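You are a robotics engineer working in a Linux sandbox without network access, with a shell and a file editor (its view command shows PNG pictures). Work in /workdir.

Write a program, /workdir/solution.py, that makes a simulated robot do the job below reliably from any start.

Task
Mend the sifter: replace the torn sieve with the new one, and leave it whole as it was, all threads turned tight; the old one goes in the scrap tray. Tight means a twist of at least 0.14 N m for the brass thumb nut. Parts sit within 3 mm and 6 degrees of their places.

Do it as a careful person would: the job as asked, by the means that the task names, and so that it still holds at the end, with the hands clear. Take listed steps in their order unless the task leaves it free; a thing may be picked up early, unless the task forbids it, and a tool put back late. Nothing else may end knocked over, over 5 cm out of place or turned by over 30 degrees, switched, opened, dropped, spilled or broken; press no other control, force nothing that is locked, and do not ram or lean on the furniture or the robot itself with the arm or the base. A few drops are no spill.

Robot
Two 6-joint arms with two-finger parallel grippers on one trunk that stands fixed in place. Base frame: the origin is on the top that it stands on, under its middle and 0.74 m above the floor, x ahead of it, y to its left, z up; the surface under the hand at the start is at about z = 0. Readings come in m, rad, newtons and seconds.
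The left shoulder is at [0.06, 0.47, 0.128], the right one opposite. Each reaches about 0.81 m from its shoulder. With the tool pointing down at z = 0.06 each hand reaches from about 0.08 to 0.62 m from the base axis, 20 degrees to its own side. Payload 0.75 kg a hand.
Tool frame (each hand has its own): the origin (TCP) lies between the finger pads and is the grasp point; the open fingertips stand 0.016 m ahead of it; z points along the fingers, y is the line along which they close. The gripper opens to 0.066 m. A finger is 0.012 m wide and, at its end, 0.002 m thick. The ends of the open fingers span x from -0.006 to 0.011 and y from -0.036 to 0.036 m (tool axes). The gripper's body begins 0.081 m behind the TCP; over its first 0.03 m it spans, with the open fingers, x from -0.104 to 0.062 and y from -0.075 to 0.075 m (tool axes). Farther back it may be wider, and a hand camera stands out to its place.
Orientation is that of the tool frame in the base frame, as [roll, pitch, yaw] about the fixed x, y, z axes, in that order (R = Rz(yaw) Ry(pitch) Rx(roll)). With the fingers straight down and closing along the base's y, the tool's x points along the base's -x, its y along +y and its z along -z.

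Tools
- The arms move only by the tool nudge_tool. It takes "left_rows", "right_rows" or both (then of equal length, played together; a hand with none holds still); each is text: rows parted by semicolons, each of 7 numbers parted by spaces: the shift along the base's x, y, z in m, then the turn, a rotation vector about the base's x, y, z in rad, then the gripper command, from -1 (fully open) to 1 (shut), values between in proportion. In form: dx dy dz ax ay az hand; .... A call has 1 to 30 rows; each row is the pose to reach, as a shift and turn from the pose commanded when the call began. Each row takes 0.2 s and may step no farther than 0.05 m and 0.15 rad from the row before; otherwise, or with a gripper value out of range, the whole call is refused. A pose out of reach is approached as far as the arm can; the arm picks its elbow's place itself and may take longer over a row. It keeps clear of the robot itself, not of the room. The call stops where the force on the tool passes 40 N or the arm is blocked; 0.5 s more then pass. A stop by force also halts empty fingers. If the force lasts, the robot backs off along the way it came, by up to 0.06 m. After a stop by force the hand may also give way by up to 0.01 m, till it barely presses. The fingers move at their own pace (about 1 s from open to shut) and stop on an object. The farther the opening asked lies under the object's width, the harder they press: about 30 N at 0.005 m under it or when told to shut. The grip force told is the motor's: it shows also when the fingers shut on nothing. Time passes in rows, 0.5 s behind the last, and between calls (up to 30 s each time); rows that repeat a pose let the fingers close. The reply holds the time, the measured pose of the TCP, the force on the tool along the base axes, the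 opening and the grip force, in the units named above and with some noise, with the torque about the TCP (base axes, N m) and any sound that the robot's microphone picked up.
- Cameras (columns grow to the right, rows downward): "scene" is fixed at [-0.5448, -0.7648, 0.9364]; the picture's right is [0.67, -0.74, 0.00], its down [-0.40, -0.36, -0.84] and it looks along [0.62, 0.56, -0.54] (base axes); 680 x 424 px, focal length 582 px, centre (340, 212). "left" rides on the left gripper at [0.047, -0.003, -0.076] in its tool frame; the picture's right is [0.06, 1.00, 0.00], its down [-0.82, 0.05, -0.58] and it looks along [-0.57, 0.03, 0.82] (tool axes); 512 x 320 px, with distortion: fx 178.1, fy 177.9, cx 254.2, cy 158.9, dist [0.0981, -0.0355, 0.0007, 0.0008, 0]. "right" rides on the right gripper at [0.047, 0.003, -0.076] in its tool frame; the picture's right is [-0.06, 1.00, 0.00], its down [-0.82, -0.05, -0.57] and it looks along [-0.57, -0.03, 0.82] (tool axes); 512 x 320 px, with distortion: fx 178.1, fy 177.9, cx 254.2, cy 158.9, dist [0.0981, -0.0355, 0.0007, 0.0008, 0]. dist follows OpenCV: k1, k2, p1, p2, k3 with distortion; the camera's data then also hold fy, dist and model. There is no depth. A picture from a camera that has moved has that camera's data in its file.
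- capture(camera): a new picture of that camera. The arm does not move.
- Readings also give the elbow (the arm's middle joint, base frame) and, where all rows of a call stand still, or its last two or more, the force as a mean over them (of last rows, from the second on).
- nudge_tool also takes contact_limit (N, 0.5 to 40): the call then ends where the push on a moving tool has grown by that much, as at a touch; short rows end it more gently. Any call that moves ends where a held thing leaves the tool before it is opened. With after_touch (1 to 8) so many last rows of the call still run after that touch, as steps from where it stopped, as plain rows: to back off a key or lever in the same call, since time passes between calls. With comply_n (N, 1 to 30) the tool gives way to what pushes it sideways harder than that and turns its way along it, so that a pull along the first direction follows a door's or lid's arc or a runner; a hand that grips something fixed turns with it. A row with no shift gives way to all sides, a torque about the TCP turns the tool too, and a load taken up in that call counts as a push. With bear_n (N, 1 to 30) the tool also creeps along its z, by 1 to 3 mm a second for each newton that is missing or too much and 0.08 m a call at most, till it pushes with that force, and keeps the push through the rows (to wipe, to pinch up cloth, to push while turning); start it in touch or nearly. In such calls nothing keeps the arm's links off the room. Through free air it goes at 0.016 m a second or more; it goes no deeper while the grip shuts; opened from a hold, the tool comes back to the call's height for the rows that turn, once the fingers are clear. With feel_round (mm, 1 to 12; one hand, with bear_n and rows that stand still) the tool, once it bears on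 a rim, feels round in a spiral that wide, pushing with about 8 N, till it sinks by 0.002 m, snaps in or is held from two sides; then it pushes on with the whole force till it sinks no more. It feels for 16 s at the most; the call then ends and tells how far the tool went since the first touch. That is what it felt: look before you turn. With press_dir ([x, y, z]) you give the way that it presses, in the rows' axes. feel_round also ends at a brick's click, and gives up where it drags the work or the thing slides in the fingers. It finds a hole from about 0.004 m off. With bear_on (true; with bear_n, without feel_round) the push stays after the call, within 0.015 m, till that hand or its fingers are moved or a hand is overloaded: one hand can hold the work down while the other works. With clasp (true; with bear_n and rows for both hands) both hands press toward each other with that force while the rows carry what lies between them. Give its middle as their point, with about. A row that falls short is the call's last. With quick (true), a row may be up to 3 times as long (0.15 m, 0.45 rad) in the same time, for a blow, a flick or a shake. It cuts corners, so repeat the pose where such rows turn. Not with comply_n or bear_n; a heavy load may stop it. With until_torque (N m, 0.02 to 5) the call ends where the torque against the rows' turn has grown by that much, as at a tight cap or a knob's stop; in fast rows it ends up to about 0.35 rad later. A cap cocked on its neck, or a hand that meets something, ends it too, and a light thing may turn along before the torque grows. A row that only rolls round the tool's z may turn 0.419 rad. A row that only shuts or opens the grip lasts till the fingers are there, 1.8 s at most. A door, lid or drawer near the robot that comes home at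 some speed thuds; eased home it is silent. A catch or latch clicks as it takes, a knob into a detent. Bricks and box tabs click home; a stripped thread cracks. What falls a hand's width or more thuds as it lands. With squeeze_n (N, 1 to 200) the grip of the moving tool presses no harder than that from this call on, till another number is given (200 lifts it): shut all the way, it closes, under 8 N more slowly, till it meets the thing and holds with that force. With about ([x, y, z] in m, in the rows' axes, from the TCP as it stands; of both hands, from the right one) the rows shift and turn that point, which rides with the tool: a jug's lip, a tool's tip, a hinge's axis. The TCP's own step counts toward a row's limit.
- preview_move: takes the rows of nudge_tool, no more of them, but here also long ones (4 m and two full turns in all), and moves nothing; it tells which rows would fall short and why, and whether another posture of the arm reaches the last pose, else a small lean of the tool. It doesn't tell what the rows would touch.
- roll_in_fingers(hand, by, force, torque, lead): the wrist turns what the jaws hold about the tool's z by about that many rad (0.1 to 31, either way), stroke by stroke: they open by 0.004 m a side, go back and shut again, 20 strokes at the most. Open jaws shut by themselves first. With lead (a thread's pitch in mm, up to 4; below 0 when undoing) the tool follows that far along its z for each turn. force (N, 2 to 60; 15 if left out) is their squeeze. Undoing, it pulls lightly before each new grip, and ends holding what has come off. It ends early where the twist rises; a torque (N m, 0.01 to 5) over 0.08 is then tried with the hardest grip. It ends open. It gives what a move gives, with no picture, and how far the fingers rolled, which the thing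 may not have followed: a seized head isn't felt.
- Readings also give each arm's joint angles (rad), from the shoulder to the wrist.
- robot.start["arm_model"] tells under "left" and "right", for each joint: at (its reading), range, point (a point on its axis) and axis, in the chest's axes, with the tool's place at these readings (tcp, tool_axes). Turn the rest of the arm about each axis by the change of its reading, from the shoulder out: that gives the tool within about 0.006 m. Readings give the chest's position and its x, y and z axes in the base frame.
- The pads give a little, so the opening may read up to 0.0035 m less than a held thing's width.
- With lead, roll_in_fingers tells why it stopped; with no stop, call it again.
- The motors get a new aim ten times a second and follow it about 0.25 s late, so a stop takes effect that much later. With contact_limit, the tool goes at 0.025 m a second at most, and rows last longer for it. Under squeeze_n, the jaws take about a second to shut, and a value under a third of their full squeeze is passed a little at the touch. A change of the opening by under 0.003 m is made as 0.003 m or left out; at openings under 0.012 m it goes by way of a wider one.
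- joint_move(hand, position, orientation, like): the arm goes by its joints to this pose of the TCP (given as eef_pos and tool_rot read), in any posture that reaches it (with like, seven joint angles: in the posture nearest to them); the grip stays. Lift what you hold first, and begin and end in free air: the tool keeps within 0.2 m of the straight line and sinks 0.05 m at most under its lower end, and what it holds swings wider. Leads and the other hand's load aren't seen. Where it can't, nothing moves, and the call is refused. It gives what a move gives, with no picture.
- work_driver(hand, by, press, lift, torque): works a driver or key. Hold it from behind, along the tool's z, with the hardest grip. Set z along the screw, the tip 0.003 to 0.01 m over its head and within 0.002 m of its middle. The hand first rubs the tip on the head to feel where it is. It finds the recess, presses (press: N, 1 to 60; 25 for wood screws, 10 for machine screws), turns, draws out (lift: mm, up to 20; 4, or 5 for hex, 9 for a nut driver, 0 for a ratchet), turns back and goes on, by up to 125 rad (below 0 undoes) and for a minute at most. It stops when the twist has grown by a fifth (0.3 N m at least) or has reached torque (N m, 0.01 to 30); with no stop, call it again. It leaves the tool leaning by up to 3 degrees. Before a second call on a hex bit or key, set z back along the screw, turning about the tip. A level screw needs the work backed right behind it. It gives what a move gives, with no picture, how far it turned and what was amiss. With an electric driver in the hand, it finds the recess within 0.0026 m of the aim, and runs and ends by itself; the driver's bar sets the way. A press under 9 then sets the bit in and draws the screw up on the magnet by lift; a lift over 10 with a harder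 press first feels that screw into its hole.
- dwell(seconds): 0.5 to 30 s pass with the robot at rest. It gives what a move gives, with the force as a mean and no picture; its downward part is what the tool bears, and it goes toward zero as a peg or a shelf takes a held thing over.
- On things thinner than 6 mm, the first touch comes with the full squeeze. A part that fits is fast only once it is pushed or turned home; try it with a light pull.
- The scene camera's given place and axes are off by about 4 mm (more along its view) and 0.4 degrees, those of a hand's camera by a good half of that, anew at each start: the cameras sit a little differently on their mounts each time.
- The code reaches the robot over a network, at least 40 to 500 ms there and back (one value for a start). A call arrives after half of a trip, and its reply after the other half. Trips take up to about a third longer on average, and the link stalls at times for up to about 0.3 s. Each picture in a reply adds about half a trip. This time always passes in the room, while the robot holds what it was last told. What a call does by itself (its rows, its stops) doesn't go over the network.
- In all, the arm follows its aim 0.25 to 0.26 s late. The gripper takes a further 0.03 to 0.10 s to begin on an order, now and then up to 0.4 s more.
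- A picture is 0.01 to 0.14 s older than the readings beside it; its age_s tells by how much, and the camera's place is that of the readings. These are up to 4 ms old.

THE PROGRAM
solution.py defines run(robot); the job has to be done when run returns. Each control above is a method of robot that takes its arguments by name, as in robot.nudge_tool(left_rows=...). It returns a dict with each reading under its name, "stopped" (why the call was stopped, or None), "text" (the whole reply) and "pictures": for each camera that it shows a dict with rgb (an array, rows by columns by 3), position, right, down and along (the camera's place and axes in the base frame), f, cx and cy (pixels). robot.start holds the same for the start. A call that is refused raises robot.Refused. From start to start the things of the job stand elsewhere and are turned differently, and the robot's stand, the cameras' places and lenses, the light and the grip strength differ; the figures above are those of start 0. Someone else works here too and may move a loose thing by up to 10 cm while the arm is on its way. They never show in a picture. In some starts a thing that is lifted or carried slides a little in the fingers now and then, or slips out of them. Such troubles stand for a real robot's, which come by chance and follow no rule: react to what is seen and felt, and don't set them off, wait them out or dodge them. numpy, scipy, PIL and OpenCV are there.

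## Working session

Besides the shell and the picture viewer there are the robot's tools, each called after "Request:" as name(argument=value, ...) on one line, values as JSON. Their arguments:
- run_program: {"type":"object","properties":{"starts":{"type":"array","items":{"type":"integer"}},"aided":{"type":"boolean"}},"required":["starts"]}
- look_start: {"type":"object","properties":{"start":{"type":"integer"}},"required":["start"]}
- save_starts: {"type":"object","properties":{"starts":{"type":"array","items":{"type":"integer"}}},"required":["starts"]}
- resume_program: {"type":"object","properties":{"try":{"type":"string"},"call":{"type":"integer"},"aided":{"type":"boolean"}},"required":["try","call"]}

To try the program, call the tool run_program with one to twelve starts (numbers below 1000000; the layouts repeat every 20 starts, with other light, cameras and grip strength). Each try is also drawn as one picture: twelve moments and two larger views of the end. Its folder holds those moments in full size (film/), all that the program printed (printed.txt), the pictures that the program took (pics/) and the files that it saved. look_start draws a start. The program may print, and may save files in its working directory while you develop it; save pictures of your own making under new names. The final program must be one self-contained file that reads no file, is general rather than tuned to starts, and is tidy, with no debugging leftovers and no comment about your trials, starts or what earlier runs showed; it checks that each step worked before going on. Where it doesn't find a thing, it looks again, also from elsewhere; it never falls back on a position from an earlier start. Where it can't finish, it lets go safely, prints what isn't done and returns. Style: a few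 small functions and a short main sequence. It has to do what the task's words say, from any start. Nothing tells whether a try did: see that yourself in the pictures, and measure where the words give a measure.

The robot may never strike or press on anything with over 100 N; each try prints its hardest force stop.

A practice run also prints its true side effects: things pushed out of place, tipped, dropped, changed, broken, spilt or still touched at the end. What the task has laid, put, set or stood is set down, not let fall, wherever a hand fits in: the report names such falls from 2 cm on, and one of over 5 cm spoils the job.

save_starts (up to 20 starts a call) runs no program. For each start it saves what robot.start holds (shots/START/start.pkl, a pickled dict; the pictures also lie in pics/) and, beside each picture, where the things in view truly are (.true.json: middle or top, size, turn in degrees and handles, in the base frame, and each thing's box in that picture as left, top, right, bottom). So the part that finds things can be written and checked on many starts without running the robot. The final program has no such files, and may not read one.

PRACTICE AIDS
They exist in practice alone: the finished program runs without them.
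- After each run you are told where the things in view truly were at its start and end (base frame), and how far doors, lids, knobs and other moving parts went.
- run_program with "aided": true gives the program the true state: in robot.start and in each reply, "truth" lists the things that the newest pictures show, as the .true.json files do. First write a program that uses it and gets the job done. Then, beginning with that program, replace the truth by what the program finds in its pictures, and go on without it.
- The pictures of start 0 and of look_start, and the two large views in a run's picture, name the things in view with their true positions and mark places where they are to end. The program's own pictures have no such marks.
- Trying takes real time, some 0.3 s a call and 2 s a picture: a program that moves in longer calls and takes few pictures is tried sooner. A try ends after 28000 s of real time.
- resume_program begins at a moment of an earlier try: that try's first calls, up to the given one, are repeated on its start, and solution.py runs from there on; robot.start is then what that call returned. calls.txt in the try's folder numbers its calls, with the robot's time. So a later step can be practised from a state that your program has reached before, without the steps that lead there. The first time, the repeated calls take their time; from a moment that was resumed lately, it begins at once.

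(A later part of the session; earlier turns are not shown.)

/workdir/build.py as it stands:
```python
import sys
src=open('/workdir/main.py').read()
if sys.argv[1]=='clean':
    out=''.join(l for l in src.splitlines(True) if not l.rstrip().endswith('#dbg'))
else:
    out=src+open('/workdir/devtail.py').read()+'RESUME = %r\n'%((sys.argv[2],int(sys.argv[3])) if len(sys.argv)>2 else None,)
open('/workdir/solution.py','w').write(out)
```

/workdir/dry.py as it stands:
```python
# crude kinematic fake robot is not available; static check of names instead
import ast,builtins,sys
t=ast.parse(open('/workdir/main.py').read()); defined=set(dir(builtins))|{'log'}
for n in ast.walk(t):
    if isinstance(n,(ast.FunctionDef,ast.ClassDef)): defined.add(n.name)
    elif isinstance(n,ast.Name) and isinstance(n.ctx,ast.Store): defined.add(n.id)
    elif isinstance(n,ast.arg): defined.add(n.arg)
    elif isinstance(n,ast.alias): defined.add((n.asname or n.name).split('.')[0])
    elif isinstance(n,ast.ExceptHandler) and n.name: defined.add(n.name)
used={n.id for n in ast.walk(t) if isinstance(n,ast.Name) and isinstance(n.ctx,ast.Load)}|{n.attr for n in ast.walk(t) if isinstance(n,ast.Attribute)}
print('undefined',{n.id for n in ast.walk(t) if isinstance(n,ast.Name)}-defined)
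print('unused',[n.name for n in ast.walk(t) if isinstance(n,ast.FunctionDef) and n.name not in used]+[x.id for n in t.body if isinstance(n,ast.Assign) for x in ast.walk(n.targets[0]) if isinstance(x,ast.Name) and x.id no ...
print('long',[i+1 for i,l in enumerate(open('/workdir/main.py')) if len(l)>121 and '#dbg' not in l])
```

```bash
cd /workdir && sed -n 860,1268p main.py
```

```text
    part.on_post = part.dropped = False
    arm.look_at_load()


def holds(part):
    """(cost, spot, rot, opening) of the ways to hold a part: across its hub, by a blade, or by a nut's faces."""
    for slant in np.arange(-2.7, 2.8, 0.1):
        cost = 0.3 * abs(slant) + 2 * max(abs(slant) - 1, 0)  # what is held along its axis is easiest to stand up
        for yaw in np.arange(0, 2 * np.pi, 0.2):
            yield cost, None, leaning(yaw, slant), 0.04
            yield cost + 0.8, None, leaning(yaw, slant), 0.035
        for way in np.radians(BLADES if part.period else []):
            for yaw in (way, way + np.pi):
                yield cost + 0.5, turn(way).apply([0.045, 0, -0.047]), leaning(yaw, slant), 0.028
    for yaw in [] if part.period else np.arange(0, 2 * np.pi, 0.1):
        for side in (-np.pi / 2, np.pi / 2):
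            yield 2, None, Rot.from_euler("xz", [side, yaw]), 0.026


def slanting_grips(arm, part):
    """Grips on a fallen part that come from above. Those like one already tried cost more."""
    for cost, spot, rot, opening in holds(part):
        rot = part.rot * rot
        lean = angle_between(-UP, rot.apply(UP))
        if lean < 1:
            pos, roundabout = grip_point(part, rot, spot), (rot * arm.attitude().inv()).magnitude()
            tries = sum(apart(pos, old.pos) < 0.015 and (rot * old.rot.inv()).magnitude() < 0.5 for old in part.tried)
            yield Grip(cost + 0.5 * lean + 0.3 * roundabout + tries, pos, rot, opening)


def sight_fallen(arm, part, things):
    """Measures from near how far a fallen part lies off the place where it was found."""
    view, shift = look_fallen(arm, part, things)
    ways = np.c_[swing(UP, part.pos - view.place).apply(np.eye(3)), np.zeros((3, 3))]
    across_view = fit_body([view], part, part.pos, part.rot, 0.005, 100, ways[:2])
    _, share, pos, _ = fit_body([view], part, across_view.pos, part.rot, 0.005, 150, ways)
    log("  near q %.2f" % share, (pos - part.pos) * 1e3, "axis", part.rot.apply(UP), "shift", shift * 1e3)  #dbg
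    if share < 0 or np.linalg.norm(pos - part.pos) > 0.035:
        raise Slipped
    return pos - shift - part.pos


def pick_fallen(arm, part, things):
    """Takes a fallen part and lifts it clear."""
    rise = arm.floor + CARRY - part.points[:, 2].min()
    _, pos, rot, opening = grip = choose_grip(arm, part, things, slanting_grips(arm, part), rise)
    part.tried += (grip,)
    arm.travel(pos - rot.apply(0.08 * UP), rot, 0.225)
    arm.open(0.042)
    arm.move(pos - rot.apply(0.035 * UP), rot, pace=0.012, contact_limit=20)
    off = sight_fallen(arm, part, things)
    part.pos, pos = part.pos + off, pos + off
    arm.open(opening)
    arm.settle(pos - rot.apply(0.03 * UP), rot, 0.0015)
    arm.blocked(pos, rot, (10, 14))
    if np.linalg.norm(pos - arm.pos) > 0.008:
        raise Slipped
    arm.trim(pos, 0.0015)
    arm.take(part, -0.001, opening - 0.002)
    arm.move(pos + rise * UP, rot, pace=0.01)
    log("  lifted q %.2f" % fit_body([arm.look()], part, part.pos, part.rot, 0.003, 30).share, "w %.4f" % arm.width)  #dbg
    if arm.width < 0.001:  # a blade may read as nothing, so the sweeper counts as missed only if it still lies there
        if part is things.nut or fit_body([arm.look()], part, part.pos, part.rot, 0.003, 30).share > 0.2:
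            raise Slipped


def stand_up(arm, part, things):
    """Takes a part that is held aslant to its resting place, and leans the hand until it will stand there."""
    arm.move(part.rest * FLAT + arm.pos[2] * UP)
    (origin, held), grips = arm.hold, []
    righting = swing((DOWN * held).apply(UP), UP)
    slant = righting.magnitude()
    for yaw in np.arange(0, 2 * np.pi, 0.25):
        for lean in np.unique(np.minimum(slant, np.arange(0.55, 1.2, 0.1))):
            rot = turn(yaw) * Rot.from_rotvec(lean * unit(righting.as_rotvec())) * DOWN
            lowest = (rot * held).apply(part.bulk)[:, 2].min()
            pos = part.rest * FLAT + (arm.floor - lowest) * UP - rot.apply(origin)
            turned = abs(yaw_of(rot * held)) if part.period else (rot * arm.rot.inv()).magnitude()
            grips.append(Grip(3 * (slant - lean) + 0.2 * turned, pos, rot, 0.05))
    _, pos, rot, _ = choose(arm, grips, obstacles(arm, part, things), 0.1)
    arm.move(pos + 0.1 * UP, rot)
    arm.move(pos + 0.02 * UP, rot, pace=0.015)
    arm.blocked(pos - 0.003 * UP, rot, (8, 10))
    part.pos, part.rot = pos + rot.apply(origin), rot * held
    arm.open(arm.clamped + 0.022)
    arm.move(arm.pos - rot.apply(0.04 * UP) + 0.01 * UP, pace=0.012)
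    arm.move(arm.pos + 0.06 * UP)
    arm.open(0.05)


def lower(arm, part, pos):
    """Lowers the held part gently, the mouth of its bore kept over `pos`; tells whether it got down there."""
    for limit in (8, 13):
        arm.trim(pos, 0.0005, arm.hold[0] - arm.hold[1].apply(part.hub * UP))
        drop = (arm.load_pose()[0] - pos)[2]
        arm.move(arm.pos - (drop + 0.002) * UP, pace=0.005, contact_limit=limit)
        arm.look_at_load()
        log("  lowered", limit, (part.pos - pos) * 1e3, arm.reply[arm.side + "_wrist_force"])  #dbg
        if part.pos[2] - pos[2] < 0.003:
            return True
    return False


def set_down(arm, part):
    """Stands the held part at its resting place."""
    pos = part.rest + (arm.floor + part.foot) * UP
    arm.travel(*arm.carrying(pos + 0.05 * UP, LEVEL), arm.pos[2])
    arm.look_at_load()
    arm.move(*arm.carrying(pos + 0.015 * UP, LEVEL), pace=0.012)
    lower(arm, part, pos)
    part.rot = LEVEL
    arm.let_go(part.grip + 0.01)


def choose_rests(arm, things):
    """Gives nut and sweeper the two places on this arm's side of the table that leave the most room."""
    spots = np.array([[x, y * arm.sign, 0] for x in np.arange(0.06, 0.36, 0.01) for y in np.arange(0.13, 0.245, 0.01)])
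    taken = [(np.zeros(3), 0.085), (arm.shoulder, 0.12), (things.stand.pos, 0.105)]  # with room for the hand
    taken += [(thing.pos, thing.radius) for thing in things if thing.pos is not None]
    room = np.min([apart(spots, pos) - radius - things.sweeper.radius for pos, radius in taken], 0)
    between = apart(spots[:, None], spots) - things.sweeper.radius - 2 * things.nut.radius
    both = np.minimum(np.minimum.outer(room, room + 0.015), between).clip(max=0.014)
    liking = np.add.outer(-spots[:, 0], 4 * np.abs(spots[:, 1]) - spots[:, 0])  # both near, the nut outermost
    best = np.unravel_index(np.argmax(both + 0.02 * liking), both.shape)
    things.sweeper.rest, things.nut.rest = spots[list(best)]
    log("rests", things.sweeper.rest * 1e3, things.nut.rest * 1e3, "%.3f" % both[best])  #dbg


def sight_post(arm, part, stand):
    """Holds a part over the sifter, a sieve to one side as it hides the rim; tells whether the sifter is there."""
    over = stand.pos * FLAT + [-0.08 * part.wide, 0, arm.floor + CARRY + part.foot]
    arm.move(*arm.carrying(over, turn(part.heading)))
    known = stand.pos
    still_there = measure(arm.look_at_load(), stand, FIXED) and apart(stand.pos, known) < 0.008
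    stand.pos = known
    return still_there


def slide_on(arm, part, stand, height):
    """Lowers the held part in stages over the post, to `height` above the rim; tells whether it went on."""
    top = POST + part.hub
    arm.move(*arm.carrying(stand.pos * FLAT + part.pos[2] * UP, turn(part.heading)))
    arm.settle(*arm.carrying(stand.pos + (top + 0.022) * UP, turn(part.heading)), 0.003)
    for stage in sorted({top + 0.006, max(top - 0.006, height), height}, reverse=True):
        view = arm.look_at_load()
        if not part.wide:
            measure(view, stand, FIXED)
        if not lower(arm, part, stand.pos + stage * UP):
            arm.send([np.zeros(6)] * 2, bear_n=6, feel_round=3, press_dir=[0, 0, -1])
            log("  felt", arm.reply["text"][-100:].replace("\n", " "))  #dbg
            arm.look_at_load()
            if part.pos[2] - stand.pos[2] - stage > 0.003 and not lower(arm, part, stand.pos + stage * UP):
                return False
    return True


def mount(arm, part, things):
    """Puts the held part on the post; what will not go on is stood back, and the sifter measured afresh."""
    stand, height = things.stand, part.seat + THREAD * (part is things.nut)
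    for _ in range(2):
        if not sight_post(arm, part, stand):
            break
        if slide_on(arm, part, stand, height):
            part.on_post = True
            return arm.let_go(part.grip + 0.01)
        arm.move(arm.pos + (arm.floor + CARRY + part.foot - part.pos[2]) * UP, pace=0.008)
    set_down(arm, part)
    find(arm, stand, things)


# ---------------------------------------------------------------- the thread

@contextmanager
def at_nut(arm, nut):
    """Brings the open fingers beside the nut, and takes them off it straight upward, however the work ends."""
    arm.open(0.042)
    arm.settle(nut.pos + (TIP + 0.008) * UP, arm.attitude(), 0.002)
    arm.move(nut.pos + (TIP - nut.grip + 0.001) * UP, arm.attitude(), pace=0.008)
    try:
        yield
    finally:
        arm.move(arm.pos + 0.025 * UP, pace=0.012)
        arm.open(0.05)
        arm.wind(0)


def straddle_nut(arm, nut, stand, wound):
    """Winds the wrist to `wound` and centres the fingers on the nut; gives the nut's height above its seat."""
    arm.wind(wound)
    view = arm.look()
    if not (measure(view, stand, FIXED) and seen_on_post(view, nut, stand)):
        raise Slipped
    arm.settle(nut.pos + (TIP - nut.grip) * UP, swing(arm.rot.apply(UP), -UP) * arm.rot, 0.001)
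    return nut.pos[2] - stand.pos[2] - nut.seat


def stroke(arm, rise, force, angle, torque, pace=0.41):
    """Grips the nut, turns it and lets go; tells whether the turn ended at that torque.

    Near the end of the thread the hand bears on the nut, and puts it down again if it has still ridden up.
    """
    arm.shut(force)
    if rise > LAST_TURNS:
        arm.move(arm.pos - 0.003 * UP)
    start = arm.pos
    stopped = arm.roll(angle, pace, until_torque=torque)
    log("  undo" if angle < 0 else "  screw", 0, "rise %.1f" % (rise * 1e3), force, "torque" in stopped, "wound %.2f" % arm.wound(), "w %.4f" % arm.width, "moved", (arm.pos - start) * 1e3, arm.reply[arm.side + "_wrist_torque"])  #dbg
    if arm.width < 0.02:
        raise Slipped
    if rise > LAST_TURNS and arm.pos[2] > start[2] + 0.002 and apart(arm.pos, start) < 0.008:
        arm.trim(start, 0.0007)
        arm.blocked(start, arm.rot, (8,))
        log("  PUT BACK", (arm.pos - start) * 1e3)  #dbg
    arm.open(0.042)
    return "torque" in stopped


def unscrew(arm, nut, stand):
    """Turns the nut back until it has risen to the end of its thread, and two strokes more."""
    near_end = 0
    with at_nut(arm, nut):
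        for _ in range(18):
            rise = straddle_nut(arm, nut, stand, SWING)
            force, torque = (30, 1) if rise < SEATED else (18, 0.2)
            stroke(arm, rise, force, -2 * SWING, torque)
            near_end += rise > THREAD - 0.001
            if near_end == 3:
                return
    raise Stuck("the thumb nut does not come loose")


def screw_on(arm, nut, stand):
    """Runs the nut down until it meets its seat, then turns it slowly with a hard grip until it is tight."""
    met = False
    with at_nut(arm, nut):
        for _ in range(20):
            rise = straddle_nut(arm, nut, stand, -SWING)
            if met and rise < SEATED:
                if stroke(arm, rise, 30, 0.7, 1.5 * TIGHT, pace=0.06):
                    return
                met = False
            else:
                met = stroke(arm, rise, 16, 2 * SWING, 0.1, pace=0.2 if rise < SEATED else 0.41)
    raise Stuck("the thumb nut does not run down")


# ---------------------------------------------------------------- the job

def seek(arm, part, things):
    """Seeks a part that has fallen on its way between sifter and resting place."""
    sifter = things.stand.pos
    places = [sifter, (sifter + part.rest) / 2, part.rest, sifter + [-0.04, 0.2 * arm.sign, 0]]
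    for around in sorted(places, key=lambda place: apart(place, part.pos)):
        if part is things.nut and (around is sifter or not things.sweeper.on_post):
            persist(take_off, arm, things.sweeper, things)
        if seek_fallen(arm, part, things, around, 0.13, 0.225):
            points = np.vstack([part.points, obstacles(arm, part, things)])
            height = max(points[apart(points, part.pos) < 0.13, 2].max() + 0.04, 0.12) - arm.floor
            if seek_fallen(arm, part, things, part.points.mean(0), 0.02, height):
                return
    raise Stuck(f"the {part.name} was not found")


def find_upright(arm, part, things):
    """Finds nut or sweeper on the table. If it has fallen over or is hemmed in, stands it at its resting place."""
    for _ in range(7):
        try:
            find(arm, part, things)
            if part is things.nut and part.dropped and upside_down(arm, part):
                part.pos, part.rot = part.pos - 0.0105 * UP, DOWN
            elif apart(part.pos, part.rest) < 0.02 or has_room(arm, part, things):
                return
        except Stuck:
            seek(arm, part, things)
        part.dropped = True
        pick_fallen(arm, part, things)
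        stand_up(arm, part, things)
    raise Stuck(f"the {part.name} could not be stood up")


def locate(arm, part, things):
    """Finds a part on the post, if it may be there, or else on the table."""
    stand = things.stand
    if part.on_post or apart(part.pos, stand.pos) < stand.radius:
        for _ in range(2):
            find(arm, stand, things)
            if seen_on_post(arm.look(), part, stand):
                return
        part.pos = stand.pos
    (find if part.wide else find_upright)(arm, part, things)


def note_heading(arm, sweeper, stand):
    """Notes which way the crank points, so that it can be put back as it was."""
    view, seat = arm.look(), stand.pos + sweeper.seat * UP
    rot = view.search(sweeper.paint, seat, 0, rotations(sweeper, 1))[2]
    sweeper.heading = yaw_of(view.fit(sweeper.outline, seat, rot, FIRM).rot)
    sweeper.pos, sweeper.rot = seat, turn(sweeper.heading)
    log("heading %.1f" % np.degrees(sweeper.heading))  #dbg


# Each of the next three steps looks where its part is, and either finds its work done or has one go at it.

def take_off(arm, part, things):
    locate(arm, part, things)
    if not part.on_post:
        return True
    if things.sweeper.heading is None:
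        note_heading(arm, things.sweeper, things.stand)
    if part is things.nut:
        unscrew(arm, part, things.stand)
        locate(arm, part, things)
    pick(arm, part, things)
    set_down(arm, part)


def scrap(arm, part, things):
    find(arm, things.tray, things)
    locate(arm, part, things)
    if apart(part.pos, things.tray.pos) < 0.02 and not part.dropped:
        return True
    pick(arm, part, things)
    part.rest = things.tray.pos * FLAT + 0.004 * UP
    set_down(arm, part)


def put_on(arm, part, things):
    stand = things.stand
    locate(arm, part, things)
    if part is things.nut and not things.sweeper.done:
        return persist(put_on, arm, things.sweeper, things)
    if part is things.nut and part.on_post:
        screw_on(arm, part, stand)
        return True
    if part.on_post and not part.dropped:
        askew = abs(yaw_of(part.rot * turn(-part.heading)))
        if abs(part.pos[2] - stand.pos[2] - part.seat) < 0.003 and askew < np.radians(3):
            return True
    pick(arm, part, things)
    mount(arm, part, things)


def persist(step, arm, part, things):
    """Repeats a step until it finds its work done. A lost part is sought along the hand's last way."""
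    log("STEP", step.__name__, part.name)  #dbg
    part.done = False
    for _ in range(12):
        try:
            if step(arm, part, things):
                part.done = step is not take_off
                return
        except Slipped:
            log("SLIPPED", part.name, arm.pos * 1e3)  #dbg
            part.pos, part.dropped = (part.pos + arm.pos) / 2, part.dropped or arm.load is part
            arm.let_go(0.03)
    raise Stuck(f"the {part.name} could not be brought to its place")


def get_ready(arm):
    arm.go_home()
    for step in ([-0.06, 0, -0.06], [0, -0.08 * arm.sign, 0], [0.06, 0, 0]):
        if arm.calibrate():
            return arm.open(0.05)
        arm.move(arm.pos + step, DOWN)
    raise Stuck(f"the {arm.side} camera does not show the fingers")


def mend(left, right, things):
    stand, tray, nut, sweeper, torn, new = things
    get_ready(right)
    get_ready(left)
    find(left, stand, things)
    find(left, new, things)
    near, working = left if stand.pos[1] > 0.005 else right, left
    for step, arm, part in ((take_off, near, nut), (take_off, near, sweeper), (scrap, right, torn),
                            (put_on, left, new), (put_on, near, sweeper), (put_on, near, nut)):
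        if arm is not working:
            working.go_home()
            working = arm
            find(arm, stand, things)
        if nut.rest is None:
            if arm is right:
                find(arm, tray, things)
            choose_rests(arm, things)
        persist(step, arm, part, things)


def withdraw(arm):
    """Stands down what the hand still holds, and takes the hand clear."""
    if arm.load:
        with suppress(Slipped):
            arm.move(arm.pos * FLAT + 0.22 * UP, pace=0.01)
            set_down(arm, arm.load)
    arm.open(0.05)
    arm.go_home()


def run(robot):
    arms, things = (Arm(robot, "left"), Arm(robot, "right")), make_things()
    try:
        mend(*arms, things)
    except (Stuck, robot.Refused) as reason:
        print("Stopped:", reason)
    for arm in arms:
        with suppress(robot.Refused):
            withdraw(arm)
    for part in things:
        if part.goal and not part.done:
            print(f"Not done: the {part.name} is not {part.goal}")
```

```bash
cd /workdir && ls; ls tries 2>/dev/null | tail -30; cat drops.sh; cat ev2.sh; cat lg.sh
```

```text
__pycache__
an1.py
an2.py
an3.py
an4.py
arm.py
build.py
cl.py
crop.py
dev.py
devtail.py
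drops.sh
droptail.py
dry.py
ed.py
edit1.py
ev.sh
ev2.sh
exp1.py
final_031.py
fit1.py
jump111.py
jump44.py
kin.py
lg.sh
lib.py
ly.py
main.py
main_014.py
main_016.py
main_017.py
main_020.py
main_022.py
main_023.py
main_024.py
main_025.py
main_026.py
main_028.py
main_030.py
main_031.py
main_036.py
mont.py
mv.py
ortho.py
out.txt
pc.py
pics
pv.py
rp.py
rp2.py
runs
shots
show.py
sl.py
solution.py
start0
t1.py
t10.py
t11.py
t12.py
t13.py
t14.py
t15.py
t16.py
t17.py
t18.py
t19.py
t2.py
t20.py
t21.py
t22.py
t23.py
t24.py
t25.py
t26.py
t27.py
t28.py
t29.py
t3.py
t30.py
t31.py
t32.py
t33.py
t34.py
t35.py
t4.py
t5.py
t6.py
t7.py
t8.py
t9.py
tail.txt
thumbs.py
tmp
v3.py
vis.py
vis2.py
#!/bin/bash
# drops.sh SEED NDROPS NEAR "KINDS dict" [TRY N]: dev build that drops parts on purpose
python3 build.py dev $5 $6
echo "SEED, NDROPS, NEAR, KINDS = $1, $2, $3, $4" >> solution.py
cat droptail.py >> solution.py
#!/bin/bash
# ev2.sh RUN WORD: compact events with the truth of one thing
./lg.sh $1 0 9999 | awk '/DROP|SLIPPED|fallen|chose|near q|SOUND|Traceback|Error|collar|leaning/{print; if(/SLIPPED/||/chose/||/collar/)w=1; next} / T /{if(w&&NF>4){print; w=0}}' | sed -E "s/ T .*($2 \[[^]]*\] [^ ]* [0-9]*).*/ T \1/; s/thumb nut/nut/; s/ x \[[^]]*\]//" | awk '{k=$3$4$5$6$7$8$9; if($3=="T"&&k==p)next; if($3=="T")p=k; print}' | cut -c1-110
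#!/bin/bash
# lg.sh run from to [extra grep -v]
awk -v a=$2 -v b=$3 '$1+0>=a && $1+0<=b && $1 ~ /^[0-9]+$/' runs/$1/out.txt | grep -v -E "${4:-ZZZ}" | sed 's/stopped in row \([0-9]*\) ([a-z]* hand): /r\1 /; s/the force on the tool changed by as much as was asked/FORCE/; s/; the commanded pose now lies on the row.s line, as far along as the tool got/ (line)/; s/; the commanded pose is now the measured one/ (meas)/; s/  */ /g; s/\[ /[/g' | cut -c1-${W:-170}
```

```bash
cd /workdir && ls runs | tr '\n' ' '; echo; for f in $(find runs -name out.txt | sort); do grep -n -E "^[0-9]+ +(undo|screw) .* w 0\.0[01]" $f | sed "s|^|$f: |" | cut -c1-200; done
```

```text
002_start0 003_start0 004_start2 004_start3 005_start2 006_start2 007_start0 007_start3 007_start7 007_start8 008_start8 009_start8 010_start8 011_start8 012_start8 013_start8 014_start3 014_start8 015_start3 016_start0 016_start1 016_start10 016_start13 016_start4 016_start5 016_start6 016_start9 017_start1 017_start11 017_start12 017_start13 017_start14 017_start16 017_start17 017_start4 017_start5 017_start6 018_start11 019_start11 020_start12 020_start15 020_start18 020_start19 020_start20 020_start21 020_start22 020_start23 020_start24 020_start25 020_start26 020_start27 021_start19 022_start22 023_start0 023_start1 023_start2 023_start3 023_start4 023_start5 023_start6 023_start7 024_start0 024_start1 024_start10 024_start11 024_start12 024_start13 024_start14 024_start15 024_start2 024_start3 024_start8 024_start9 025_start11 025_start13 025_start16 025_start17 025_start18 025_start19 025_start2 025_start20 025_start4 025_start5 025_start6 025_start7 026_start17 026_start28 026_start29 026_start30 026_start31 026_start32 026_start33 026_start34 026_start35 026_start36 026_start38 026_start39 027_start11 027_start36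 027_start40 027_start41 027_start42 027_start43 027_start44 027_start45 027_start46 027_start47 027_start50 027_start52 028_start44 029_start48 029_start49 029_start51 029_start53 029_start54 029_start55 029_start56 029_start57 029_start58 029_start59 029_start60 029_start63 030_start55 030_start59 030_start64 030_start65 030_start66 030_start67 030_start68 030_start69 030_start70 030_start71 030_start72 030_start73 031_start100 031_start101 031_start102 031_start103 031_start104 031_start105 031_start106 031_start107 031_start108 031_start109 031_start110 031_start111 032_start111 033_start111 034_start111 035_start111 036_start74 036_start75 036_start76 036_start77 036_start78 036_start79 036_start80 036_start81 036_start82 036_start83 
```

```bash
cd /workdir && for d in runs/0[23]*; do [ -f $d/out.txt ] && grep -H -E "(undo|screw) .* w -?0\.0[01]" $d/out.txt | cut -c1-220; done
```

```text
runs/020_start25/out.txt: 69   103   undo 2 rise 1.7 w 0.0000 [-0.01, -0.02, 0.0] [0.4, 1.3, 0.4]
runs/023_start3/out.txt:158   244   undo 0 rise 6.1 w 0.0000 [-0.04, 0.0, 0.04] [1.6, 4.5, 4.0]
runs/024_start0/out.txt:578  1062   screw 3 False False wound 2.08 w 0.0000 [0.08, -0.01, 0.02] [0.7, -0.8, -0.6]
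runs/024_start0/out.txt:597  1098   screw 5 False False wound -1.13 w 0.0000 [-0.01, 0.04, -0.02] [-0.5, 0.0, -0.3]
runs/024_start0/out.txt:607  1115   screw 6 False False wound 0.18 w 0.0000 [0.07, 0.0, -0.01] [0.9, -2.5, 2.8]
runs/024_start2/out.txt:106   194   undo 9 rise 6.2 w 0.0073 [0.03, 0.01, -0.06] [1.1, 1.7, 2.1]
runs/025_start2/out.txt:460   774   screw 7 False False wound -1.66 w 0.0000 [0.03, -0.01, -0.01] [2.0, -1.7, 1.0]
runs/027_start52/out.txt:883  1360   screw 4 False False wound -1.39 w 0.0000 [0.0, -0.07, 0.05] [1.3, -0.2, 0.0]
runs/030_start72/out.txt:158   251   undo 0 rise 7.0 w 0.0160 [0.23, -0.1, -0.1] [-0.8, -1.4, 4.8]
runs/036_start75/out.txt:155   302   undo 0 rise 6.9 w 0.0000 moved [-17.7  -0.7   2.1] [-0.8, -0.7, 1.3]
```

```bash
cd /workdir && ./lg.sh 024_start0 560 625 | grep -v " T " | head -70; echo ------; ./lg.sh 025_start2 445 490 | grep -v " T " | head -50; echo -----;  ./lg.sh 027_start52 868 910 | grep -v " T " | head -50
```

```text
560 1029 measure sifter q 0.94 [313.55 85.95 104.54] [-0. -0. 0.]
560 1029 on post? thumb nut q 0.75 s 0.50 [-0.24 -0.17 4.6 ] 0.0
564 1034 trimmed [0.25 0.15 1.74]
566 1041 screw 2 False False wound 2.66 w 0.0258 [-0.02, -0.02, 0.08] [-2.4, 1.6, 0.0]
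568 1046 wobble [60.4 -125.88 1.47] -5.3
569 1046 measure sifter q 0.93 [313.89 86.34 104.66] [-0. -0. 0.]
569 1046 on post? thumb nut q 0.77 s 0.50 [-0.12 -0.21 3.84] -0.0
576 1055 trimmed [0.29 -0.86 -7.4 ]
578 1062 stopped: r12 the held thing left the tool (meas) [314.3 90.9 162.8] [0.7, -0.8, -0.6]
578 1062 screw 3 False False wound 2.08 w 0.0000 [0.08, -0.01, 0.02] [0.7, -0.8, -0.6]
580 1068 wobble [177.78 -49.48 24.98] -4.7
581 1068 measure sifter q 0.95 [312.93 85.36 106.38] [-0. -0. 0.]
581 1068 on post? thumb nut q 0.85 s 0.50 [-0.02 -0.07 3.25] 0.0
586 1074 trimmed [-0.07 0.06 -1.36]
588 1082 screw 4 False False wound 2.50 w 0.0262 [0.15, -0.11, 0.04] [-2.1, 3.7, -0.5]
590 1087 wobble [147.38 126.11 9.71] -5.1
591 1087 measure sifter q 1.00 [313.94 83.98 107.01] [-0. -0. 0.]
591 1087 on post? thumb nut q 0.94 s 0.50 [-0.05 0.51 2.3 ] -0.0
595 1092 trimmed [0.74 -0.52 -0.89]
597 1098 stopped: r5 the held thing left the tool (meas) [308.2 83.2 159.1] [-0.5, 0.0, -0.3]
597 1098 screw 5 False False wound -1.13 w 0.0000 [-0.01, 0.04, -0.02] [-0.5, 0.0, -0.3]
599 1101 wobble [232.47 -22.2 32.33] -1.5
600 1101 measure sifter q 0.97 [314.07 82.95 106.51] [-0. -0. 0.]
600 1101 on post? thumb nut q 0.75 s 0.47 [-0.48 -0.08 2.88] -0.0
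605 1109 trimmed [-0.43 0.85 2.49]
607 1115 stopped: r8 the held thing left the tool (meas) [302.1 71.8 158.6] [0.9, -2.5, 2.8]
607 1115 screw 6 False False wound 0.18 w 0.0000 [0.07, 0.0, -0.01] [0.9, -2.5, 2.8]
609 1119 wobble [250. 126.79 152.77] -2.8
610 1119 measure sifter q 0.81 [312.92 82.58 107.69] [-0. -0. 0.]
610 1119 on post? thumb nut q 0.72 s 0.50 [-0.21 0.96 1.62] 0.0
615 1127 trimmed [-0.18 -0.42 2.82]
------
448 746 trimmed [-0.58 0.81 4.04]
450 756 screw 6 False False wound 2.62 w 0.0253 [0.1, -0.06, 0.05] [-0.2, -1.3, -0.3]
452 761 wobble [5.81 6.76 0.07] -5.2
453 761 measure sifter q 0.92 [314.49 36.28 103.52] [-0. -0. 0.]
453 761 on post? thumb nut q 0.94 s 0.42 [-0.51 0.28 0.84] 0.0
458 768 trimmed [-0.51 0.18 -4.54]
460 774 stopped: r5 the held thing left the tool (meas) [301.1 25.6 150.5] [2.0, -1.7, 1.0]
460 774 screw 7 False False wound -1.66 w 0.0000 [0.03, -0.01, -0.01] [2.0, -1.7, 1.0]
462 778 wobble [1.36 -7.06 0.3 ] -0.9
463 778 measure sifter q 0.95 [314.14 36.14 103.84] [-0. -0. 0.]
463 778 on post? thumb nut q 0.95 s 0.50 [-0.29 0.55 0.41] 0.0
466 782 trimmed [0.24 0.94 1.75]
468 788 stopped: r18 the torque grew by the amount asked (meas) [314.4 36.8 143.1] [0.1, -2.2, 1.6]
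468 788 screw 8 True False wound 0.75 w 0.0255 [0.0, -0.11, -0.25] [0.1, -2.2, 1.6]
470 792 wobble [-30.21 -7.25 0.81] -3.3
471 792 measure sifter q 0.93 [314.82 35.6 103.5 ] [-0. -0. 0.]
471 792 on post? thumb nut q 0.90 s 0.50 [-0.52 0.24 0.4 ] 0.0
476 799 trimmed [0.32 0.7 0.71]
478 803 stopped: r5 the torque grew by the amount asked (meas) [313.8 35.1 144.5] [-0.9, -0.4, 0.9]
478 803 screw 9 False True wound -2.38 w 0.0251 [-0.02, 0.12, -0.18] [-0.9, -0.4, 0.9]
480 807 wobble [-8.07 18.85 -0.21] 2.4
-----
871 1338 trimmed [-0.32 -0.74 -1.22]
873 1345 screw 3 False False wound 2.60 w 0.0253 [-0.07, 0.19, 0.05] [0.6, 1.5, -0.4]
875 1350 wobble [8.45 0.39 0.07] -5.2
876 1350 measure sifter q 0.93 [315.57 -8.79 102.7 ] [0. -0. 0.]
876 1350 on post? thumb nut q 0.95 s 0.50 [-0.53 -1.12 2.4 ] -0.0
881 1356 trimmed [-0.13 -0.49 -2.5 ]
883 1360 stopped: r4 the held thing left the tool (meas) [330.1 -14.5 155.8] [1.3, -0.2, 0.0]
883 1360 screw 4 False False wound -1.39 w 0.0000 [0.0, -0.07, 0.05] [1.3, -0.2, 0.0]
885 1363 wobble [-7.09 1.81 -0.1 ] -1.2
886 1363 measure sifter q 0.90 [315.93 -9.22 102.65] [0. -0. 0.]
886 1363 on post? thumb nut q 0.85 s 0.50 [-0.32 -0.95 2.91] -0.0
888 1366 trimmed [0.53 0.08 1.36]
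890 1372 screw 5 False False wound 2.64 w 0.0258 [0.05, 0.11, 0.07] [3.9, 4.5, -1.6]
892 1377 wobble [5.3 7.16 -0.21] -5.2
893 1377 measure sifter q 0.91 [315.59 -9.67 102.38] [0. -0. 0.]
893 1377 on post? thumb nut q 0.93 s 0.50 [-0.53 -1.14 1.84] -0.0
896 1381 trimmed [-0.31 -0.57 -1.38]
898 1390 screw 6 False False wound 2.59 w 0.0255 [0.01, 0.07, 0.06] [4.8, 10.8, 2.0]
900 1396 wobble [-4.41 -10.42 0.15] -5.2
901 1396 measure sifter q 0.93 [315.84 -9.31 102.79] [0. -0. 0.]
901 1396 on post? thumb nut q 0.90 s 0.50 [-0.6 -1.13 0.97] -0.0
905 1401 trimmed [0.24 -0.21 1.96]
907 1409 screw 7 False False wound 2.61 w 0.0260 [-0.03, 0.11, 0.05] [-1.1, -1.4, 0.5]
909 1414 wobble [3.26 -4.07 0.1 ] -5.2
910 1414 measure sifter q 0.91 [315.78 -9.83 102.48] [0. -0. 0.]
910 1414 on post? thumb nut q 0.90 s 0.50 [-0.58 -1.12 0.29] -0.0
```

```bash
cd /workdir && cp main.py main_037.py && python3 build.py dev && python3 dry.py 2>&1 | tail -3; tail -30 solution.py
```

```text
undefined set()
unused ['run', '__init__', '__init__']
long []
class Done(BaseException): pass
class Recorder:
    def __init__(s, robot, resume=None):
        s.robot = robot; s.calls = []; s.old = []; s.clock = 0; s.npic = 0
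        s.Refused = robot.Refused if robot else type('Refused', (Exception,), {})
        if resume:
            s.start, old = pickle.load(open(f'/workdir/runs/{resume[0]}/rec.pkl', 'rb')); s.old = old[:resume[1]]
        else: s.start = robot.start
    def __getattr__(s, name):
        def call(**k):
            i = len(s.calls)
            if i < len(s.old):
                assert s.old[i][0] == name, (i, name, s.old[i][0]); r = s.old[i][2]
            elif s.robot is None: raise Done()
            else: r = getattr(s.robot, name)(**k)
            s.calls.append((name, k, r)); s.clock = r.get('clock', s.clock)
            for l in r['text'].split('\n'):
                if any(w in l for w in ('thud', 'crack', 'click', 'sound', 'heard')): log('    SOUND', l[:200])
            if r.get('truth') and name == 'capture':
                log('      T', *['%s %s %s %s' % (t['name'].split()[-1 if 'sieve' not in t['name'] else 0], np.round(np.array(t['centre']) * 1e3).astype(int).tolist(), t['yaw'], t['tilt']) for t in r['truth'] if t['name'] in ('brass thumb nut', 'yellow sweeper', 'new sieve', 'torn sieve')])
            return r
        return call
def run(robot, out='out.txt'):
    global REC, OUT
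    REC = Recorder(robot, RESUME); OUT = open(out, 'w')
    try: _run(REC)
    except Exception: log(traceback.format_exc()); raise
    finally:
        if robot: pickle.dump((REC.start, REC.calls), open('rec.pkl', 'wb'))
RESUME = None
```

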